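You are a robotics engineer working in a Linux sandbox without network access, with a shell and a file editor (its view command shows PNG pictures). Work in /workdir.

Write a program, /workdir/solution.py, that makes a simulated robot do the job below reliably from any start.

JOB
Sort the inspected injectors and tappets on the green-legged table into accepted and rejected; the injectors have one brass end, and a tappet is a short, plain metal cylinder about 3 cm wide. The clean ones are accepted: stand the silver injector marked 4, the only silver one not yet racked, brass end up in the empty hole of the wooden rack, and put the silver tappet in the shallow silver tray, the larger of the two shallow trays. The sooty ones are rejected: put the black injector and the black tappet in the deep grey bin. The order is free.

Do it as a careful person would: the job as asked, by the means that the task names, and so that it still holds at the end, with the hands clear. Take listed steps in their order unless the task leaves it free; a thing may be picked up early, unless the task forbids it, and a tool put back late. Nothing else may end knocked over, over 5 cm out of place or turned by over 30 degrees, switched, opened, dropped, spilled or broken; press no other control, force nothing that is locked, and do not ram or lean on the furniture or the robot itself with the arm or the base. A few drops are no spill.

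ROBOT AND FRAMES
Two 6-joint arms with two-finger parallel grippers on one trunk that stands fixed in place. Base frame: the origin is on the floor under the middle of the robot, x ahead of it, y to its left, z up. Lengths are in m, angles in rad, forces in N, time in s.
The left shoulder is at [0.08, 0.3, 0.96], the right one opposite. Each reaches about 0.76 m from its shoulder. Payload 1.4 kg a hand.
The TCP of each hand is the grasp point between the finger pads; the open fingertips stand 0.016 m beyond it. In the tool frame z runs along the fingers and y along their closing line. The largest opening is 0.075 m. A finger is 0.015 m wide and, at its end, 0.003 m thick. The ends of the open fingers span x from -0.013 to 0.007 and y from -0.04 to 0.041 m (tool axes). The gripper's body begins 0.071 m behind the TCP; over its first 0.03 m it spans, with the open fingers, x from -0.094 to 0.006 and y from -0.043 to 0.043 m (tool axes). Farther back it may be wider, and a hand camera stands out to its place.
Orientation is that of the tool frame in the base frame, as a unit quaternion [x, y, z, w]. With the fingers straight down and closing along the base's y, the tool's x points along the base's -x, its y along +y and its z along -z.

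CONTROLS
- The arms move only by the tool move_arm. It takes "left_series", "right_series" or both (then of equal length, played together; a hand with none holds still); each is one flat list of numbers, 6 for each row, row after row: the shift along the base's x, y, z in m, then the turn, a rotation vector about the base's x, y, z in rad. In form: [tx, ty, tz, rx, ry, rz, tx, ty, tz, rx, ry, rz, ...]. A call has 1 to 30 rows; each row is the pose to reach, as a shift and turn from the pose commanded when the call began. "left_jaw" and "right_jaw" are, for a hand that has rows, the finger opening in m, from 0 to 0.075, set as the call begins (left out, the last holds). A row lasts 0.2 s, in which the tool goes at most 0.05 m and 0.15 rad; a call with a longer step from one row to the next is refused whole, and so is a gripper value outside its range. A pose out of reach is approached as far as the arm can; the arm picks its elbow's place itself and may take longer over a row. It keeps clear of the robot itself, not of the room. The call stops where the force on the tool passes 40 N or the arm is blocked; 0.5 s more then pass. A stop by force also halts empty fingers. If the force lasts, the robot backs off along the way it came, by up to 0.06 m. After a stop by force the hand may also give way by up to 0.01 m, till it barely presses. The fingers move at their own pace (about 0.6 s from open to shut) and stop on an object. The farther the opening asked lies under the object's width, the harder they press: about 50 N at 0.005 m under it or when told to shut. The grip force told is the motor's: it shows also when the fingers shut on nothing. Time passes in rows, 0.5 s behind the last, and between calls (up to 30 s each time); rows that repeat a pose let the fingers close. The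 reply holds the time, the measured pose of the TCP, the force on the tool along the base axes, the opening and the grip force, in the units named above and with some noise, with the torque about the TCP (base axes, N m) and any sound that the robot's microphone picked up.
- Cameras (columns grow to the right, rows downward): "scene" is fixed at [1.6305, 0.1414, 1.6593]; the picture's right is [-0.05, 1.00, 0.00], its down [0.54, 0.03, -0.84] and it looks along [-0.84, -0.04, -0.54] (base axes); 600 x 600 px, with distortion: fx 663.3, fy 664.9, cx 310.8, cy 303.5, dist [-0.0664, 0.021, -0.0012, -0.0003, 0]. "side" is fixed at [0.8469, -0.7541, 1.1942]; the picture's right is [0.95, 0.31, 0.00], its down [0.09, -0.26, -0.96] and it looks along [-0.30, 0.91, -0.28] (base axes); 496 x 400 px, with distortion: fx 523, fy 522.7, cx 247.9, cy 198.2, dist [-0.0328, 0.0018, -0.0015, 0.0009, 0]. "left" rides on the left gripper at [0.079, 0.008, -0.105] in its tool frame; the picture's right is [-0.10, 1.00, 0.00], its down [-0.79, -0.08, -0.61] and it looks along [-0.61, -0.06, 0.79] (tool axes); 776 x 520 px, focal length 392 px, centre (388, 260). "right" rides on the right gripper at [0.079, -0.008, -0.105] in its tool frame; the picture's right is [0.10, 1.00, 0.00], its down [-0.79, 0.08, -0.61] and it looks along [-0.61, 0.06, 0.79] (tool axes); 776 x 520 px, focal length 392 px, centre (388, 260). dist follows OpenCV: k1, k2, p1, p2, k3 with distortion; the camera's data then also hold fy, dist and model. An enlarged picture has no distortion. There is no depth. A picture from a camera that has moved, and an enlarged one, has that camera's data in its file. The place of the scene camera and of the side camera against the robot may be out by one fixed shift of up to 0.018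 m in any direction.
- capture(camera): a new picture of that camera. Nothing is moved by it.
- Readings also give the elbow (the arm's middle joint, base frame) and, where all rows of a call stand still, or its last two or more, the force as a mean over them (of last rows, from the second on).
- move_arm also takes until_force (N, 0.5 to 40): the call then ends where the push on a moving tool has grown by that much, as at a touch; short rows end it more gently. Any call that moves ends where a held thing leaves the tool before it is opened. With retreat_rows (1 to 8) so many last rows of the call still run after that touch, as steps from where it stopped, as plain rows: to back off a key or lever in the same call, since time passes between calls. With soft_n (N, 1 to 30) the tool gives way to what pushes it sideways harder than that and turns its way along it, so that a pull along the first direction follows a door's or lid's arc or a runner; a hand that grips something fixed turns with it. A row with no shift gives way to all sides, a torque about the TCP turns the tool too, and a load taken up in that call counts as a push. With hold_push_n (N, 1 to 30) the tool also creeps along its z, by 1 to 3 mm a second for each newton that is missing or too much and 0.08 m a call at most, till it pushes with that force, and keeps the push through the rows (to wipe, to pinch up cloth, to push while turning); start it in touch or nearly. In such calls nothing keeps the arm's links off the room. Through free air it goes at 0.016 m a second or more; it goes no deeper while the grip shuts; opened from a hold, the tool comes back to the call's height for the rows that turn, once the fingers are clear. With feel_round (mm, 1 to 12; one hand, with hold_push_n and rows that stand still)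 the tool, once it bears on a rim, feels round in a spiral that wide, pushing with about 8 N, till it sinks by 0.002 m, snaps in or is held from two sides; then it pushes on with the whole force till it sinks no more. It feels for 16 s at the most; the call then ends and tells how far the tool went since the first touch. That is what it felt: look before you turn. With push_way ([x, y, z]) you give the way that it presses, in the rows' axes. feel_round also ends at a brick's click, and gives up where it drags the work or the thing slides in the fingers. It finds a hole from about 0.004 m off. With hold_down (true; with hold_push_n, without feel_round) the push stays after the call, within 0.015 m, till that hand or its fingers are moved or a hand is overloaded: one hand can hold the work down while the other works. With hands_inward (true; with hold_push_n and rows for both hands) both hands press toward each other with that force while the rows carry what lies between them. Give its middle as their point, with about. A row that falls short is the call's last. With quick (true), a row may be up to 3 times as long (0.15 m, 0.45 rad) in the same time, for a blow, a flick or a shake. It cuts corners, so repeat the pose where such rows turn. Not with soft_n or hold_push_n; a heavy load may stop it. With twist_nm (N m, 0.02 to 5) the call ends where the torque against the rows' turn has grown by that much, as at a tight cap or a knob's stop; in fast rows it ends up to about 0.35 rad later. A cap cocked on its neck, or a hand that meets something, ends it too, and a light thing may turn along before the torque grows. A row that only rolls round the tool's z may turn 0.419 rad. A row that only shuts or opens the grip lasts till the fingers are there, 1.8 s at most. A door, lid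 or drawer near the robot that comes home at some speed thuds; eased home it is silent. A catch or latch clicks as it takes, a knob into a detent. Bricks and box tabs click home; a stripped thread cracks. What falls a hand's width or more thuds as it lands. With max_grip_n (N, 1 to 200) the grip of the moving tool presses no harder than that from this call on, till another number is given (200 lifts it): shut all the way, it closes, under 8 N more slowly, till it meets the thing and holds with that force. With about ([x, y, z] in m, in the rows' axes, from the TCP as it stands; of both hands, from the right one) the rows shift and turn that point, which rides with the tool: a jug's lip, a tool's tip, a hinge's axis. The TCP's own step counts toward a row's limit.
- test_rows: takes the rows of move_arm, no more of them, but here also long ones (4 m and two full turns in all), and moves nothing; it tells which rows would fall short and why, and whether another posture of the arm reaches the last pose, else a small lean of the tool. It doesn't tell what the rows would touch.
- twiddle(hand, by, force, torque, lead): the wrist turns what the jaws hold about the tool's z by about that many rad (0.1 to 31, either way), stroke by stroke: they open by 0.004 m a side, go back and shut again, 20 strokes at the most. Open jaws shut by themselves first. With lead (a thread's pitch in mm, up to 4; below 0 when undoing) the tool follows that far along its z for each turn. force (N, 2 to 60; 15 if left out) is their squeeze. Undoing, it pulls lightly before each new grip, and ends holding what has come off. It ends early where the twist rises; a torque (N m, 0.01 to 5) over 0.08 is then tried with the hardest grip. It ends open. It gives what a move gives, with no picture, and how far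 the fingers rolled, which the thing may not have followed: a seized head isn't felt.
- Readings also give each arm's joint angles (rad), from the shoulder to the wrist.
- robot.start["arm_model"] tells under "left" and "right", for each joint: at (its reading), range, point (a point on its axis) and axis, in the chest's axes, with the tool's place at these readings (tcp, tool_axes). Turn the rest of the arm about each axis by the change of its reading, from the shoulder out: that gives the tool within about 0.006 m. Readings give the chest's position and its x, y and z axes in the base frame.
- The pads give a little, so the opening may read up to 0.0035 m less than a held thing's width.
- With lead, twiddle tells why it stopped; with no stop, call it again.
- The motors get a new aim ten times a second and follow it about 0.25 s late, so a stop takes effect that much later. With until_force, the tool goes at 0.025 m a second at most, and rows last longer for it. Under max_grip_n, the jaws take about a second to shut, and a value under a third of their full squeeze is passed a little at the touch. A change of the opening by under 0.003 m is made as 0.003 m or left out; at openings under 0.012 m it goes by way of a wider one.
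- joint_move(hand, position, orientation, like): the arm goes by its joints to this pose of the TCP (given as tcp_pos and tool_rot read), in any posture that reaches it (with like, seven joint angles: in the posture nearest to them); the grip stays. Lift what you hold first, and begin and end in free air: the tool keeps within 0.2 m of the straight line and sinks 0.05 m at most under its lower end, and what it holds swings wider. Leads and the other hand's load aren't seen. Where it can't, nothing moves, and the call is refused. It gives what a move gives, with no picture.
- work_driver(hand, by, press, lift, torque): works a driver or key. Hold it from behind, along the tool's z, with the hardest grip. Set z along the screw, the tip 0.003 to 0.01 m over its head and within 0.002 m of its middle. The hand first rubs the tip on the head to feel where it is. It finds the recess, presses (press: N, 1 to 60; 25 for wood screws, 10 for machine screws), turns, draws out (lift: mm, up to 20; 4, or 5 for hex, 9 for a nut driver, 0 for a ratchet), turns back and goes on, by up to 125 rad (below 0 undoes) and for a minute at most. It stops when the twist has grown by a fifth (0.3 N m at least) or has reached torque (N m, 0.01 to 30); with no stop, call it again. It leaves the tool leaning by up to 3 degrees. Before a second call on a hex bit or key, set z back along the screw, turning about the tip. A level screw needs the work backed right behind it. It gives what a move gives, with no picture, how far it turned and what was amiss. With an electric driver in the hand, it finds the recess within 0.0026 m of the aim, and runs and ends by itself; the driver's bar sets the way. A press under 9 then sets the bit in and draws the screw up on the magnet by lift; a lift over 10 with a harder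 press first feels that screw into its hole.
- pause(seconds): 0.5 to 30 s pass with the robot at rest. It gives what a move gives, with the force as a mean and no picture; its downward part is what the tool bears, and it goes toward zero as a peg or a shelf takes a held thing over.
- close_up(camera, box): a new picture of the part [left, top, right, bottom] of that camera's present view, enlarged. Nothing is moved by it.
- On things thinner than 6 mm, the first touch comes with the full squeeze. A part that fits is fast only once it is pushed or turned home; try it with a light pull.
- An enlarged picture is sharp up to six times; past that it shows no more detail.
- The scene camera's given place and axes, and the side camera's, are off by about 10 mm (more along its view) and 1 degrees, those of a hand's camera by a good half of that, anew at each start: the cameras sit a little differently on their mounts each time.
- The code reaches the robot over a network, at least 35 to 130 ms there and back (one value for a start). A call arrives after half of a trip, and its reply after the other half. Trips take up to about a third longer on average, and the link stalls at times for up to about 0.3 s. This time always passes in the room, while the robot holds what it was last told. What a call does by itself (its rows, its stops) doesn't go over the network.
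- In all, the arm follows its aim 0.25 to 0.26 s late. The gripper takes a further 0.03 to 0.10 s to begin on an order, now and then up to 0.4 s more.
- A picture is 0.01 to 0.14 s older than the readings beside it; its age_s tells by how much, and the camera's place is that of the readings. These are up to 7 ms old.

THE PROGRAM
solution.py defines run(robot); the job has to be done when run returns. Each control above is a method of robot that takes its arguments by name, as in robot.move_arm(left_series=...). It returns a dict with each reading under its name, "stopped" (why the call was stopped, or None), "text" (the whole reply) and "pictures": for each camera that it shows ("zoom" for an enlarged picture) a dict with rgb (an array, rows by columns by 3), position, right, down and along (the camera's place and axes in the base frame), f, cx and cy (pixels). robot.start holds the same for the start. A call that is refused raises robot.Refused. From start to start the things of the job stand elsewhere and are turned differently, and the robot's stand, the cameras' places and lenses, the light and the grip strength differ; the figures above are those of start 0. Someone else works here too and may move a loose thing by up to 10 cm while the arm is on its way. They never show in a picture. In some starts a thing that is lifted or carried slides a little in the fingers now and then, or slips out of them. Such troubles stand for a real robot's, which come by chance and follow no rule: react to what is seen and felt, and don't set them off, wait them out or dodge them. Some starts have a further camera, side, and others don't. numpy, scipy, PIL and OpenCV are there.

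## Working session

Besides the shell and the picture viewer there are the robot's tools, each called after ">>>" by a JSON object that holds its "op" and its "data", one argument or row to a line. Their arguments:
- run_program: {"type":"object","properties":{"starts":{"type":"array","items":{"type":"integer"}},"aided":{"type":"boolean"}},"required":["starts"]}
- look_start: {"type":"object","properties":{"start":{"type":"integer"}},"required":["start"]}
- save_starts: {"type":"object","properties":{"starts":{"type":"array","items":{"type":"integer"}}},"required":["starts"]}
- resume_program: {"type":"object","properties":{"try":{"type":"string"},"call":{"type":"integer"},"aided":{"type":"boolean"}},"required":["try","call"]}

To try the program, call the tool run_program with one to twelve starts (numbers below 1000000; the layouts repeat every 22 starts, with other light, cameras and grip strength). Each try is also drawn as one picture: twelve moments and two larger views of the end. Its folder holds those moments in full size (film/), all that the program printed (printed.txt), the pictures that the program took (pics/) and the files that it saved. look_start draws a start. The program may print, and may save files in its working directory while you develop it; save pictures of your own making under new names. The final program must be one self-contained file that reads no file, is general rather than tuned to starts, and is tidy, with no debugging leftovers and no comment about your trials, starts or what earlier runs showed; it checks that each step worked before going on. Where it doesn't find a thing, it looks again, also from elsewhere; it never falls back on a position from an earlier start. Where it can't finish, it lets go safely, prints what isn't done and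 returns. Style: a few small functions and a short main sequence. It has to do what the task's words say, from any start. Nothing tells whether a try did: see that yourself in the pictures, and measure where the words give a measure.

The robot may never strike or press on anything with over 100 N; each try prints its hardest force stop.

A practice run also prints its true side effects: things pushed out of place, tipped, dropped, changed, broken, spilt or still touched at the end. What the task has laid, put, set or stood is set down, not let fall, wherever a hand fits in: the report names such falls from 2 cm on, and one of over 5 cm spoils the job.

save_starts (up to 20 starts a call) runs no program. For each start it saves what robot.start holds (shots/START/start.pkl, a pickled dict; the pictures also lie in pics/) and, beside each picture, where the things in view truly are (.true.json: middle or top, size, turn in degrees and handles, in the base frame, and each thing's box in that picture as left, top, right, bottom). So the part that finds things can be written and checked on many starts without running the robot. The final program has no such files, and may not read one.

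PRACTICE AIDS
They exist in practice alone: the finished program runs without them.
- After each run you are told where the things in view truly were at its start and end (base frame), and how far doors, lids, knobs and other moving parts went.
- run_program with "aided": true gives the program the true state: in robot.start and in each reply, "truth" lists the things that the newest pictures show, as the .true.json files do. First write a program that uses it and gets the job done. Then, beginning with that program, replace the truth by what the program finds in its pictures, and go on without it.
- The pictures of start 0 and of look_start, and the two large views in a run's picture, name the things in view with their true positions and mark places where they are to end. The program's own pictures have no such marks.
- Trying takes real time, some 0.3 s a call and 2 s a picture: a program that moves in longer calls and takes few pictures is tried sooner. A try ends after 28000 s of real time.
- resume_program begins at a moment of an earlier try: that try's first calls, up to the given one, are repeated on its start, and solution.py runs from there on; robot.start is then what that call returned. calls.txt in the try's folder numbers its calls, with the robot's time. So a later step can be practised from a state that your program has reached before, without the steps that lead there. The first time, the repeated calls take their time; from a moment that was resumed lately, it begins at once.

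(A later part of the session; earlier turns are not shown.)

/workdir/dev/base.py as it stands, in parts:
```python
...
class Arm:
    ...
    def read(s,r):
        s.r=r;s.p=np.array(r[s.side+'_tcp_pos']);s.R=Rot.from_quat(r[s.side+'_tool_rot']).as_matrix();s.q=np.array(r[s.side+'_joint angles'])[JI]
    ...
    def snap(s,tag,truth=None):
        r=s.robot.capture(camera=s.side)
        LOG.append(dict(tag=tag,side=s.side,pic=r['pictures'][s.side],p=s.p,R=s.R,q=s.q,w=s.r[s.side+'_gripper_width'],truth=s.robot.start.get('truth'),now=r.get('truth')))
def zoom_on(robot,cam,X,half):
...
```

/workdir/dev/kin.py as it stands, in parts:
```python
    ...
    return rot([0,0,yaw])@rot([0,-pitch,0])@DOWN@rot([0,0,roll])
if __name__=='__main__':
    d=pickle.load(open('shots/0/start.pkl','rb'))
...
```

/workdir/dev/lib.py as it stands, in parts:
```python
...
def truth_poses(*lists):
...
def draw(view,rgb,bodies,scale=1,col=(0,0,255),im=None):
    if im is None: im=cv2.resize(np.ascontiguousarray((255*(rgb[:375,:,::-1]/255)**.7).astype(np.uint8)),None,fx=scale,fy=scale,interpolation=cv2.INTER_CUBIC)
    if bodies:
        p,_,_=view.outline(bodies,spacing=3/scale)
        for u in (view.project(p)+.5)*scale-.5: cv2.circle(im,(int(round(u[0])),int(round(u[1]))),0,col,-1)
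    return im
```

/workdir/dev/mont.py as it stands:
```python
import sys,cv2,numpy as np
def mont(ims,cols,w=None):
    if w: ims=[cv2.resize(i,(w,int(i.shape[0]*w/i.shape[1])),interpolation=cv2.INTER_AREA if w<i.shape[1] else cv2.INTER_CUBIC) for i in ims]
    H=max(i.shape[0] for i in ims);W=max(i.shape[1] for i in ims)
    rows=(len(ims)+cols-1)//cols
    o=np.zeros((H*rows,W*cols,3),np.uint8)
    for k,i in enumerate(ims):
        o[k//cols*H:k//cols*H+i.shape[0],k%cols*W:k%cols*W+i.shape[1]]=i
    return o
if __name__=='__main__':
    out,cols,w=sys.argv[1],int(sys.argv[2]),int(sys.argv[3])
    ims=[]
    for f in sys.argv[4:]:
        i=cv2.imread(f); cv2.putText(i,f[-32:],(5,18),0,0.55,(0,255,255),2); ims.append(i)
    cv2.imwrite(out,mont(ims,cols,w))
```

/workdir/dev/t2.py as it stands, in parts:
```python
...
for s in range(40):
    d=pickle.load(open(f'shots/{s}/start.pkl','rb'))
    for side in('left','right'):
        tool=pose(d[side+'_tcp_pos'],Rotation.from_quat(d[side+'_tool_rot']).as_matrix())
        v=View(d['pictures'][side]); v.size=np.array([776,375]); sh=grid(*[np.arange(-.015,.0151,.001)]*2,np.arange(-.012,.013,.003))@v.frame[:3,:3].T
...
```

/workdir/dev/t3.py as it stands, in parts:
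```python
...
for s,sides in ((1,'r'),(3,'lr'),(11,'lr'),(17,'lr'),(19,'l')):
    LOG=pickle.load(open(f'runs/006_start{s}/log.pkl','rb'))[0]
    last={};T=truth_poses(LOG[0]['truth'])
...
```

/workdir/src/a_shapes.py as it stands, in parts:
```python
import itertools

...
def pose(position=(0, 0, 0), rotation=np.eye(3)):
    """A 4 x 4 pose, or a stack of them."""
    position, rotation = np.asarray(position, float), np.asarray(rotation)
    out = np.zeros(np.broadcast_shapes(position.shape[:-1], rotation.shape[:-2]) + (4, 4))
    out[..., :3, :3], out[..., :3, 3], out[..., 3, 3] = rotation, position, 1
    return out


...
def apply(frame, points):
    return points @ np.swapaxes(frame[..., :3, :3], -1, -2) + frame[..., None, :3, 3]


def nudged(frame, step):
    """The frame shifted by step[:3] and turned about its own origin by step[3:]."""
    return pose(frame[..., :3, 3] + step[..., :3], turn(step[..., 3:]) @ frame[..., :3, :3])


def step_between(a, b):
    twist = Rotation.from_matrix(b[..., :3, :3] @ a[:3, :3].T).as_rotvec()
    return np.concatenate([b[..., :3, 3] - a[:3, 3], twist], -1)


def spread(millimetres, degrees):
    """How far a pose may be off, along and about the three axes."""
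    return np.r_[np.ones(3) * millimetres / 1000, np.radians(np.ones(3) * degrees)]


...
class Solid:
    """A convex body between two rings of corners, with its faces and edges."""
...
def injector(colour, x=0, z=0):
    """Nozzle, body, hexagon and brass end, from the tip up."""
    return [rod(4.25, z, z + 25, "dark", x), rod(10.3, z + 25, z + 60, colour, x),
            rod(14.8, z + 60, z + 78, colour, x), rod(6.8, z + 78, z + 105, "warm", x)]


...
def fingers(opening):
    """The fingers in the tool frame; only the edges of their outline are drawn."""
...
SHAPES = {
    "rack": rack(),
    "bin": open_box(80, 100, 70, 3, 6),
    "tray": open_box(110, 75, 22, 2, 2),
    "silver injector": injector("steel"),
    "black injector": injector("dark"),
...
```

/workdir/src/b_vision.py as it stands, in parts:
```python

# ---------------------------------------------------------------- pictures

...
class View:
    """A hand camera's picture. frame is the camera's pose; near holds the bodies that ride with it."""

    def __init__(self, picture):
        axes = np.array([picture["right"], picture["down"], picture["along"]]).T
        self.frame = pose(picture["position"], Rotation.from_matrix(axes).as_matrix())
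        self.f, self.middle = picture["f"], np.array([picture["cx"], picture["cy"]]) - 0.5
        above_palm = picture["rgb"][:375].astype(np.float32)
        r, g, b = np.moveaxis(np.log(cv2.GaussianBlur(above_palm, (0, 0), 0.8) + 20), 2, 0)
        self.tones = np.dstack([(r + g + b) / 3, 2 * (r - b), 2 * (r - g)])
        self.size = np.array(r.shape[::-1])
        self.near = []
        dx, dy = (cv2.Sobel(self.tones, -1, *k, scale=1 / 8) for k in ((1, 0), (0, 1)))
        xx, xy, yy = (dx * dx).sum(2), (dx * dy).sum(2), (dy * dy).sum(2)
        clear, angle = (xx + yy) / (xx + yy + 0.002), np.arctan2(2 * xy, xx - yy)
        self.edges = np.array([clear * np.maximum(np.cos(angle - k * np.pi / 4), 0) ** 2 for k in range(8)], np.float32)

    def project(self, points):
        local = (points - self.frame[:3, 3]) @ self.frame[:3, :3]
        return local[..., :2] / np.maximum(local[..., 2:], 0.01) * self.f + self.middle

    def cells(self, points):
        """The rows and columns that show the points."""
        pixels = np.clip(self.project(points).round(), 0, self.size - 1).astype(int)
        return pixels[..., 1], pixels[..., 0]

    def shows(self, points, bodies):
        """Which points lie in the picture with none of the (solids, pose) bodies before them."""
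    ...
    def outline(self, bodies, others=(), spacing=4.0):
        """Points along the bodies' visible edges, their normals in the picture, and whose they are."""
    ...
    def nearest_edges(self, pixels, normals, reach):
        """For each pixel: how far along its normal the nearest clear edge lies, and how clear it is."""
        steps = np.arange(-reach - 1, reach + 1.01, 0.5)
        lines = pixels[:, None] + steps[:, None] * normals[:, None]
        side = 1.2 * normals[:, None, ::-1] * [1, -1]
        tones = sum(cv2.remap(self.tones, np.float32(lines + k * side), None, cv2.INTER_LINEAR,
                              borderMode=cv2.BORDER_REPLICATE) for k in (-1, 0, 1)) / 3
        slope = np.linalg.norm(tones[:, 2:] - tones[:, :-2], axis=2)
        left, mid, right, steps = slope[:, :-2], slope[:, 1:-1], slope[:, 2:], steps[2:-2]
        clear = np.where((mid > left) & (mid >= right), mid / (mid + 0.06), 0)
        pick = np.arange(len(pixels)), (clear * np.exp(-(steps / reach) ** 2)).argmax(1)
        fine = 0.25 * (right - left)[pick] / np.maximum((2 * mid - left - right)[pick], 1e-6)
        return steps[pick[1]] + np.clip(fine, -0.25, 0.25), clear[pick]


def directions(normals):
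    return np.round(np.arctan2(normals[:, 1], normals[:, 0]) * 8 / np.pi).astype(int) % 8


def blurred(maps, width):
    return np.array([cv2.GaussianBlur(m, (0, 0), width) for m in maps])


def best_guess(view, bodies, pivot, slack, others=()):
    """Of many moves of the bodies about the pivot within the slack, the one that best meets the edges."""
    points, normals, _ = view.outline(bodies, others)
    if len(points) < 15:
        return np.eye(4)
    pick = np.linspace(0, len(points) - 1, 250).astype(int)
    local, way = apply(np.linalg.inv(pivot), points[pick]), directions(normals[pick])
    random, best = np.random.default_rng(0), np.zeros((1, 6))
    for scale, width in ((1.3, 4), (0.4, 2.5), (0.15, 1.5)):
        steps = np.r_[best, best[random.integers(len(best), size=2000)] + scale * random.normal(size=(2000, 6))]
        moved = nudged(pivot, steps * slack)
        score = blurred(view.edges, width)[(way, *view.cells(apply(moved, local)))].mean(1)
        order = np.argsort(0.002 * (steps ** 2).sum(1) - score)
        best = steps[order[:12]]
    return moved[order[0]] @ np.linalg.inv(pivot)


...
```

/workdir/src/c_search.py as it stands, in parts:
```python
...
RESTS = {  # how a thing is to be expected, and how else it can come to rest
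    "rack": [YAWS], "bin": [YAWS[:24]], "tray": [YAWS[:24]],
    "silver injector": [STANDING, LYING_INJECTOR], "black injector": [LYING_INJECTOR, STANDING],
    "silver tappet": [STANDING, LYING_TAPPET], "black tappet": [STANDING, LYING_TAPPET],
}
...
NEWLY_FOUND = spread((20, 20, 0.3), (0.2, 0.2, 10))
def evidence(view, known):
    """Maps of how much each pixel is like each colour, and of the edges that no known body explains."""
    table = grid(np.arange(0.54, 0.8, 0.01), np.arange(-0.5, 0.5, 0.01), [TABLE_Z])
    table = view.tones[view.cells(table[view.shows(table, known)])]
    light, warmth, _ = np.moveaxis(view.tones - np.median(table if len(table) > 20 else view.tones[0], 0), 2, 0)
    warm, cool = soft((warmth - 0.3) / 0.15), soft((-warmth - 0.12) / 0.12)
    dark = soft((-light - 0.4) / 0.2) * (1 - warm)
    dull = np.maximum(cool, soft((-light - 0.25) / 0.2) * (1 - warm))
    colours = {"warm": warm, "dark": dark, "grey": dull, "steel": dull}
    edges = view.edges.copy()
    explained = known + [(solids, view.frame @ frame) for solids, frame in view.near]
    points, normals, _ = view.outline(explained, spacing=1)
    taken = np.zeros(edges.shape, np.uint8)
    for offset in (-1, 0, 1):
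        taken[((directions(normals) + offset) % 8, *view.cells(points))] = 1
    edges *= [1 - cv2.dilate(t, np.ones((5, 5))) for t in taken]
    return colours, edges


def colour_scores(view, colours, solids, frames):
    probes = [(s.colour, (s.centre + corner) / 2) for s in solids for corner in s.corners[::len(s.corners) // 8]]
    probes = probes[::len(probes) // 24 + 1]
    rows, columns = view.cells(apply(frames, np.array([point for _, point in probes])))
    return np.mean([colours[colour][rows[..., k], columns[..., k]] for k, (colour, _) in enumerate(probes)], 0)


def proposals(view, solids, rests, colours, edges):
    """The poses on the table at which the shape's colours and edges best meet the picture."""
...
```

View /workdir/out/m.png

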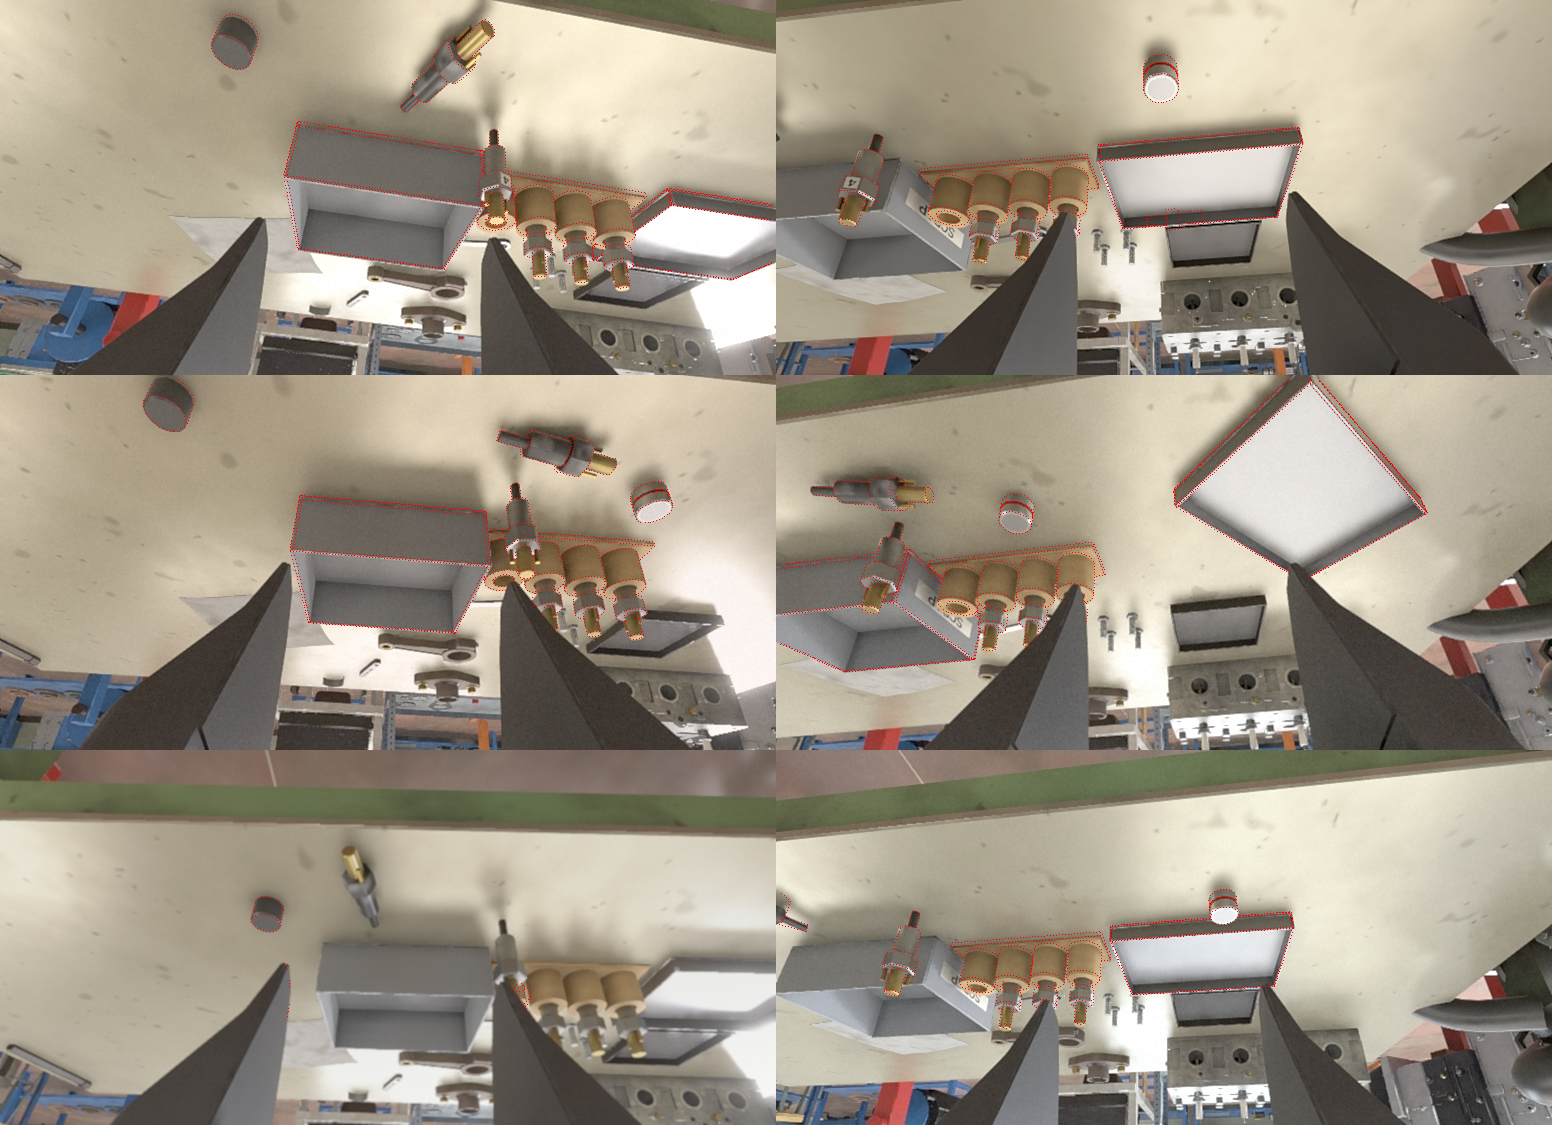

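```bash
cd /workdir; python - <<'E'
s=open('src/b_vision.py').read()
s=s[:s.index("def best_guess")]
s=s.replace('''    """A hand camera's picture. frame is the camera's pose; near holds the bodies that ride with it."""

    def __init__(self, picture):
        axes = np.array([picture["right"], picture["down"], picture["along"]]).T
        self.frame = pose(''','''    """A hand camera's picture. frame is the camera's pose; near holds the bodies that ride with it."""

    def __init__(self, camera, picture):
        axes = np.array([picture["right"], picture["down"], picture["along"]]).T
        self.camera, self.frame = camera, pose(''')
s=s.replace('''        clear, angle = (xx + yy) / (xx + yy + 0.002), np.arctan2(2 * xy, xx - yy)
        self.edges = np.array([clear * np.maximum(np.cos(angle - k * np.pi / 4), 0) ** 2 for k in range(8)], np.float32)
''','''        self.grain = 0.012 + 1.5 * np.sqrt(np.median((xx + yy)[:200]))
        clear, angle = (xx + yy) / (xx + yy + self.grain ** 2), np.arctan2(2 * xy, xx - yy)
        self.edges = np.float32([clear * np.maximum(np.cos(angle - k * np.pi / 4), 0) ** 2 for k in range(8)])
''')
s=s.replace("mid / (mid + 0.06)","mid / (mid + 2 * self.grain)")
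s+='''def best_guess(view, points, normals, flow, wide):
    """Of many trials within the uncertainty, the step that lays the points best on the edges."""
    pick = np.linspace(0, len(points) - 1, 250).astype(int)
    pixels, way, flow = view.project(points[pick]), directions(normals[pick]), flow[pick]
    _, sizes, axes = np.linalg.svd(flow.reshape(500, -1) / 16, full_matrices=False)
    flow, widths = flow @ axes[:6].T, np.minimum(1.3, wide / (sizes[:6] + 1e-6))
    random, best = np.random.default_rng(0), np.zeros((1, 6))
    for scale, blur in ((1, 4), (0.4, 3), (0.15, 1.5)):
        steps = np.r_[best, random.choice(best, 2000) + scale * widths * random.normal(size=(2000, 6))]
        columns, rows = np.clip(pixels + np.moveaxis(flow @ steps.T, 2, 0) + 0.5, 0, view.size - 1).astype(int).T
        score = blurred(view.edges, blur)[way[:, None], rows, columns].mean(0)
        best = steps[np.argsort(0.002 * (steps ** 2).sum(1) - score)[:12]]
    return best[0] @ axes[:6]


class Belief:
    """The poses of cameras and things, with their joint uncertainty."""

    def __init__(self, shapes):
        self.shapes, self.poses, self.cov = shapes, {}, np.zeros((0, 0))

    def bodies(self, names):
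        return [(self.shapes[name], self.poses[name]) for name in names]

    def put(self, name, frame, slack, rigid=False):
        """Set a pose anew; or, if rigid, let its error ride along to the new pose and grow by the slack."""
        if name not in self.poses:
            self.poses[name], self.cov = frame, np.pad(self.cov, (0, 6))
        part = 6 * list(self.poses).index(name) + np.arange(6)
        carry = np.eye(len(self.cov))
        carry[np.ix_(part, part)] = np.kron(np.eye(2), frame[:3, :3] @ self.poses[name][:3, :3].T) * rigid
        self.poses[name], self.cov = frame, carry @ self.cov @ carry.T
        self.cov[part, part] += slack ** 2 + 1e-12

    def flow(self, view, points, owners):
        """How each point's pixel moves with a step of each pose."""
        pixels = view.project(points)
        pull = np.stack([view.project(points + 1e-5 * e) - pixels for e in np.eye(3)], 2) / 1e-5
        return np.dstack([np.dstack([pull, np.cross((points - frame[:3, 3])[:, None], pull)])
                          * (-1 if name == view.camera else (owners == name)[:, None, None])
                          for name, frame in self.poses.items()])

    def fit(self, view, names, others=(), wide=30):
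        """A new belief whose named things lie on the picture's edges, and for each of these
        the share of its visible outline that meets an edge and that outline's length."""
        new, root = copy.copy(self), np.linalg.cholesky(self.cov)
        start, gone = np.array(list(self.poses.values())), np.zeros(len(root))
        for reach in (None, 6, 4, 3, 2, 2):
            view.frame = new.poses[view.camera]
            points, normals, owner = view.outline(new.bodies(names), others)
            if len(points) < 10:
                return self, {name: (0, 0) for name in names}
            flow = new.flow(view, points, np.array(names)[owner]) @ root
            if reach is None:
                gone = best_guess(view, points, normals, flow, wide)
            else:
                slope = (flow * normals[..., None]).sum(1)
                miss, clear = view.nearest_edges(view.project(points), normals, reach)
                miss = miss + slope @ gone
                for width in reach / np.arange(1, 5):
                    weighted = slope.T * (clear / (1 + ((miss - slope @ gone) / width) ** 2)) ** 2 / (2 + reach)
                    firmness = weighted @ slope + np.eye(len(gone))
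                    gone = np.linalg.solve(firmness, weighted @ miss)
            new.poses = dict(zip(self.poses, nudged(start, (root @ gone).reshape(-1, 6))))
        new.cov = root @ np.linalg.solve(firmness, root.T)
        met = view.edges[(directions(normals), *view.cells(points))] * (abs(miss - slope @ gone) < 1.5)
        view.frame = new.poses[view.camera]
        return new, {name: (met[owner == k].sum() / max(1, (owner == k).sum()), (owner == k).sum())
                     for k, name in enumerate(names)}
'''
open('src/b_vision.py','w').write(s)
s=open('src/a_shapes.py').read().replace("import itertools","import copy\nimport itertools")
open('src/a_shapes.py','w').write(s)
s=open('src/c_search.py').read()
s=s.replace('''    edges = view.edges.copy()
''','''    for solids, frame in view.near:
        for solid in solids:
            hull = cv2.convexHull(view.project(apply(view.frame @ frame, solid.corners)).astype(np.int32))
            for likeness in colours.values():
                cv2.fillConvexPoly(likeness, hull, 0.3)
''').replace("np.zeros(edges.shape","np.zeros(view.edges.shape").replace('''    edges *= [1 - cv2.dilate(t, np.ones((5, 5))) for t in taken]
    return colours, edges''','''    return colours, view.edges * [1 - cv2.dilate(t, np.ones((5, 5))) for t in taken]''')
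open('src/c_search.py','w').write(s)
E
cat > dev/c1.py <<'E'
from lib import *
def calib(start,side):
    v=View(side,start['pictures'][side]); tool=pose(start[side+'_tcp_pos'],Rotation.from_quat(start[side+'_tool_rot']).as_matrix())
    told=v.frame.copy()
    B=Belief({'f':fingers(start[side+'_gripper_width'])}); B.put(side,v.frame,spread(6,1)); B.put('f',tool,spread(0,0))
    B,m=B.fit(v,['f'])
    return np.linalg.inv(tool)@v.frame,np.linalg.inv(tool)@told,*m['f']
if __name__=='__main__':
  t=time.time();D=[];M=[]
  for s in range(40):
    st=pickle.load(open(f'shots/{s}/start.pkl','rb'))
    for side in('left','right'):
        m,nom,ma,n=calib(st,side); D.append(step_between(nom,m)*np.r_[[1000]*3,[57.3]*3]); M.append(ma)
  D=np.array(D);print(time.time()-t,D.mean(0),D.std(0),abs(D).max(0),(np.sort(M)*100)[[0,1,2,3,5,10,40,79]])
E
cat > dev/d1.py <<'E'
from lib import *
from c1 import calib
ims=[]
for s in map(int,sys.argv[1:]):
    LOG=pickle.load(open(f'runs/006_start{s}/log.pkl','rb'))[0]
    st=pickle.load(open(f'shots/{s}/start.pkl','rb'))
    T=truth_poses(LOG[0]['truth'],LOG[0]['now'],LOG[1]['now'])
    for l in LOG[1::-1]:
        side=l['side'];mount=calib(st,side)[0]
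        v=View(side,l['pic']); v.frame=pose(l['p'],l['R'])@mount; v.near=[(fingers(l['w']),np.linalg.inv(mount))]
        known=[]; B=Belief(SHAPES); B.put(side,v.frame,spread(7,2.5)); out='%d %s %.3f'%(s,side[0],v.grain)
        for name in SHAPES:
            v.frame=B.poses[side]; K=B.bodies(known)
            col,ed=evidence(v,K); P=proposals(v,SHAPES[name],RESTS[name][0],col,ed); R=[]
            for sc,F in P:
                C=copy.deepcopy(B); C.shapes=SHAPES; C.put(name,F,NEWLY_FOUND)
                C,m=C.fit(v,[name],K,6); m,n=m[name]; f=C.poses[name]
                pts=apply(f,np.concatenate([x.corners for x in SHAPES[name]])); vis=v.shows(pts,K).mean()
                R.append((m,vis,colour_scores(v,col,SHAPES[name],f),np.linalg.norm(f[:2,3]-T[name][:2,3])*1000,C))
            R.sort(key=lambda r:-r[0]*r[1]**.5)
            g=[r for r in R if r[3]<35][:1]; b=[r for r in R if r[3]>=35][:1]
            out+=' |%s %s'%(name[:1]+name.split()[-1][:2],' '.join(t+'%2d/%2d/%2d'%(r[0][0]*100,r[0][1]*99,r[0][2]*99) for t,r in(('+',g),('-',b)) if r))
            if R and R[0][0]*R[0][1]**.5>.45: known.append(name); B=R[0][4]
        print(out); v.frame=B.poses[side]
        ims.append(draw(v,l['pic']['rgb'],B.bodies(known)))
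cv2.imwrite('out/m.png',mont(ims,2))
E
python dev/c1.py; python dev/d1.py 1 3 6 11 17 19
```

```text
8.164275407791138 [-0.1  0.5  0.9 -0.1  0.   0. ] [4.5 3.  6.2 0.3 0.3 0.2] [12.1 11.1 14.1  1.   0.7  0.7] [83.6 83.6 84.6 84.9 85.5 85.6 88.  92.1]
1 r 0.027 |rra +55/99/60 -48/99/56 |bbi +65/99/95 -27/49/96 |ttr +69/74/92 -41/24/97 |sin +52/99/89 -29/58/34 |bin +56/99/69 |sta -38/99/97 |bta +61/99/87 -35/49/47
1 l 0.021 |rra +67/88/53 |bbi -36/99/85 |ttr +80/99/95 -55/99/71 |sin +50/99/91 -26/99/35 |bin -43/48/72 |sta +16/99/79 -35/54/97 |bta -69/99/11
3 r 0.029 |rra +61/99/61 -46/99/52 |bbi +67/99/94 -26/49/98 |ttr +50/37/90 -46/49/95 |sin +58/99/83 -15/99/56 |bin +54/94/74 -49/38/72 |sta -31/99/95 |bta +88/49/88 -30/89/65
3 l 0.027 |rra +66/95/51 -26/99/41 |bbi -63/64/90 |ttr +83/99/95 -57/89/89 |sin +57/99/86 -29/86/68 |bin +69/18/69 -21/29/70 |sta +71/99/89 -34/59/97 |bta -27/79/85
6 r 0.030 |rra +50/99/66 -40/99/54 |bbi +67/74/90 -24/39/91 |ttr +60/24/69 -64/24/79 |sin +54/99/90 -24/99/75 |bin +57/99/81 - 0/ 0/71 |sta +63/99/81 -46/99/97 |bta +68/99/80 -27/99/73
6 l 0.027 |rra +68/86/56 -32/99/38 |bbi +61/64/87 -42/76/74 |ttr +76/99/86 |sin +49/99/90 -30/99/68 |bin -52/56/61 |sta +70/99/93 -37/99/89 |bta -40/89/66
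11 r 0.023 |rra +59/99/63 -47/99/56 |bbi +64/96/88 -49/24/97 |ttr -70/24/86 |sin +62/99/88 -27/68/46 |bin +64/99/80 - 0/ 0/65 |sta +75/48/69 -42/99/97 |bta +70/99/87 -44/94/61
11 l 0.031 |rra +66/93/56 |bbi +59/89/90 |ttr +76/99/97 |sin +52/99/88 -26/99/74 |bin +54/78/61 -32/73/71 |sta +56/99/94 -47/99/96 |bta -59/69/80
17 r 0.029 |rra +51/95/53 -44/99/57 |bbi +66/99/96 -20/49/97 |ttr -29/74/92 |sin +50/99/89 -19/99/66 |bin +55/99/83 -28/99/47 |sta +75/99/90 -31/80/98 |bta +73/89/94 -25/99/76
17 l 0.032 |rra +55/94/49 -40/99/57 |bbi +55/71/89 -39/59/90 |ttr +68/61/92 |sin +48/99/89 -30/99/71 |bin +55/99/86 -42/99/73 |sta +57/99/81 -43/99/89 |bta -38/99/81
19 r 0.025 |rra -44/96/51 |bbi +57/99/93 -56/99/92 |ttr -54/74/90 |sin +43/81/74 -34/99/53 |bin +42/99/54 -23/22/67 |sta -40/82/98 |bta +58/99/87 -39/99/65
19 l 0.029 |rra +61/93/61 |bbi -42/99/93 |ttr +75/99/96 |sin +50/99/88 -22/86/69 |bin +51/14/64 -29/85/58 |sta +71/99/91 -32/49/98 |bta -39/29/87
```

```bash
cd /workdir; cat > dev/s2.py <<'E'
from lib import *
for s in (0,1,2,3,6,19,23):
    T=json.load(open(sorted(glob.glob(f'shots/{s}/pics/*scene*.true.json'))[0]))
    T=T if isinstance(T,list) else list(T.values())[0]
    print(s,[(t['yaw'],t['size']) for t in T if t['name']=='diesel injector'][:4])
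F=pickle.load(open('out/fitted.pkl','rb')); ims=[]
def hexinj(spin):
    a=np.radians(np.arange(6)*60+spin); S=injector('steel'); S[2]=Solid(*[np.c_[15.6*np.cos(a),15.6*np.sin(a),np.full(6,z)] for z in(60,78)],'steel'); return S
for pic,cam,tool,T,tag in F:
    if tag!='injector' and not(tag=='rack'): continue
    v=View('c',pic); v.frame=cam
    if tag=='injector': c=v.project(T['silver injector'][:3,3]+[0,0,.06]);B=[(hexinj(0),T['silver injector'])]
    else: c=v.project(T['rack'][:3,3]+[0,0,.06]);B=[(SHAPES['rack'],T['rack'])]
    im=draw(v,pic['rgb'],B,2); x,y=int(np.clip(c[0]*2-120,0,1300)),int(np.clip(c[1]*2-170,0,400)); ims.append(im[y:y+340,x:x+240])
cv2.imwrite('out/m.png',mont(ims[:12],6))
E
python dev/s2.py
```

```text
Traceback (most recent call last):
  File "/workdir/dev/s2.py", line 5, in <module>
    print(s,[(t['yaw'],t['size']) for t in T if t['name']=='diesel injector'][:4])
                                           ^
TypeError: 'float' object is not iterable
```

View /workdir/out/m.png

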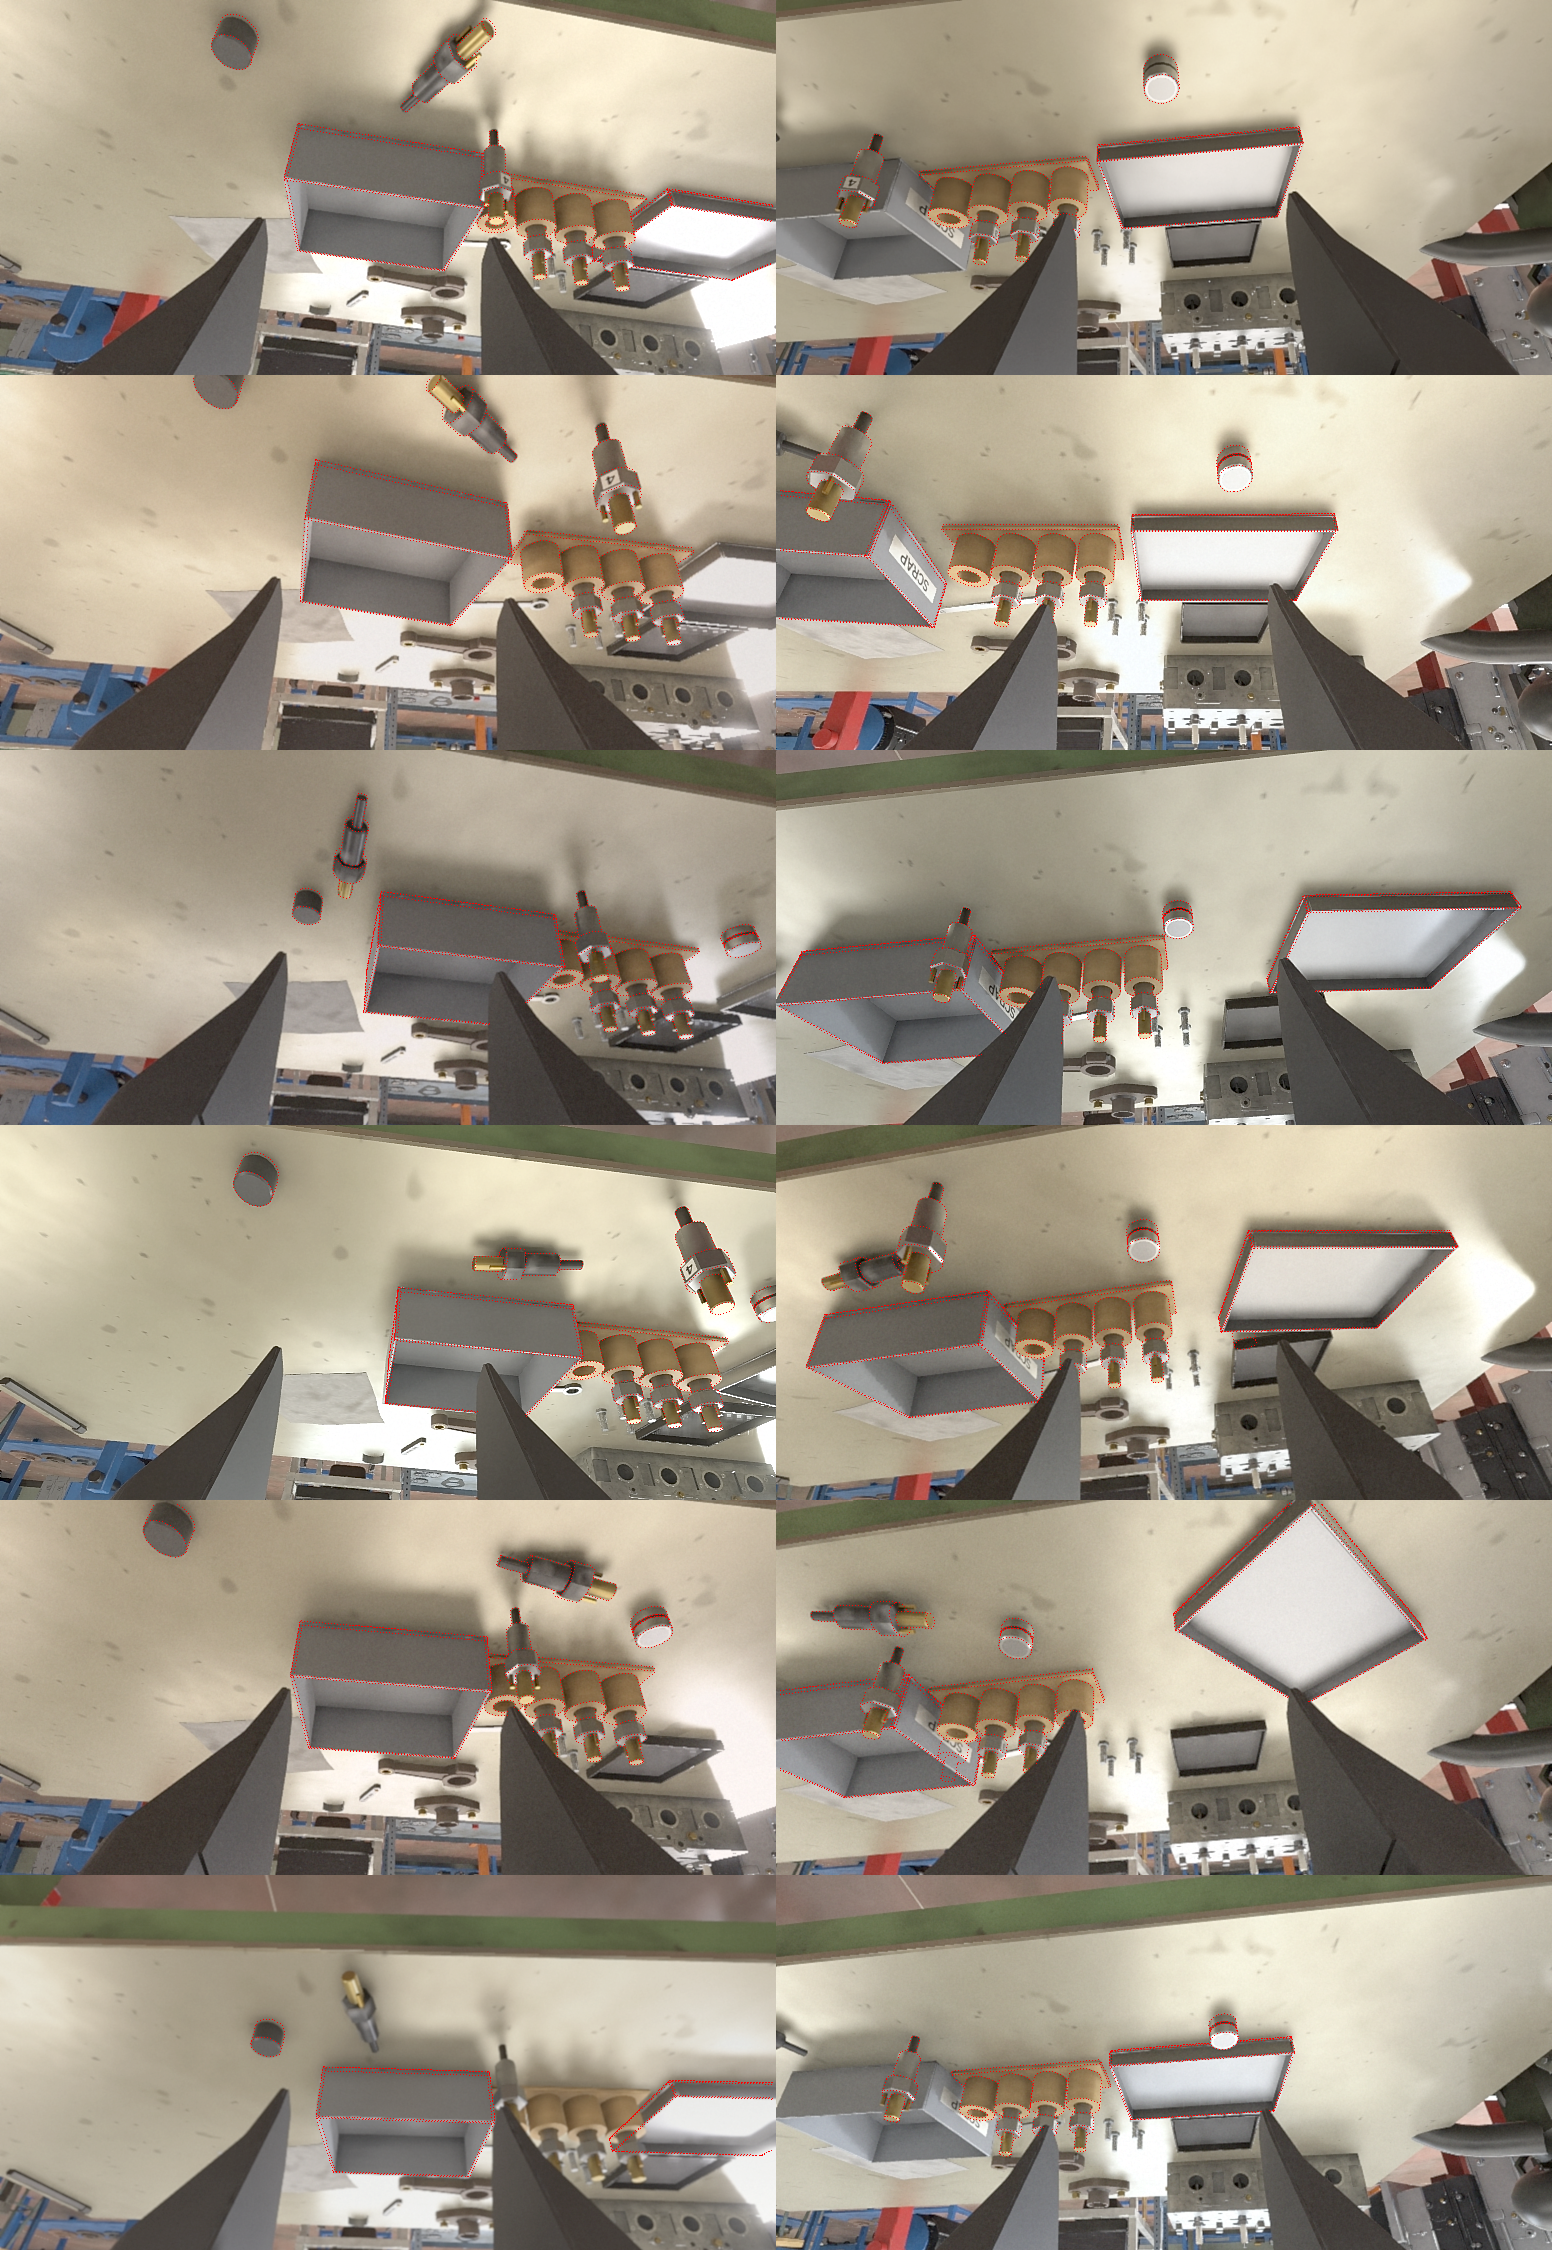

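```bash
cd /workdir; sed -i "s|    T=json.load.*|    T=pickle.load(open(f'runs/006_start{s}/log.pkl','rb'))[0][0]['truth']|; s|for s in (0,1,2,3,6,19,23)|for s in (1,3,6,11,17)|" dev/s2.py; python dev/s2.py
```

```text
1 [(-109.0, [0.031, 0.027, 0.105]), (180.0, [0.031, 0.027, 0.105]), (-180.0, [0.031, 0.027, 0.105]), (-180.0, [0.031, 0.027, 0.105])]
3 [(-41.0, [0.031, 0.027, 0.105]), (180.0, [0.031, 0.027, 0.105]), (-180.0, [0.031, 0.027, 0.105]), (-180.0, [0.031, 0.027, 0.105])]
6 [(46.0, [0.031, 0.027, 0.105]), (180.0, [0.031, 0.027, 0.105]), (-180.0, [0.031, 0.027, 0.105]), (-180.0, [0.031, 0.027, 0.105])]
11 [(1.0, [0.031, 0.027, 0.105]), (180.0, [0.031, 0.027, 0.105]), (-180.0, [0.031, 0.027, 0.105]), (-180.0, [0.031, 0.027, 0.105])]
17 [(98.0, [0.031, 0.027, 0.105]), (180.0, [0.031, 0.027, 0.105]), (-180.0, [0.031, 0.027, 0.105]), (-180.0, [0.031, 0.027, 0.105])]
```

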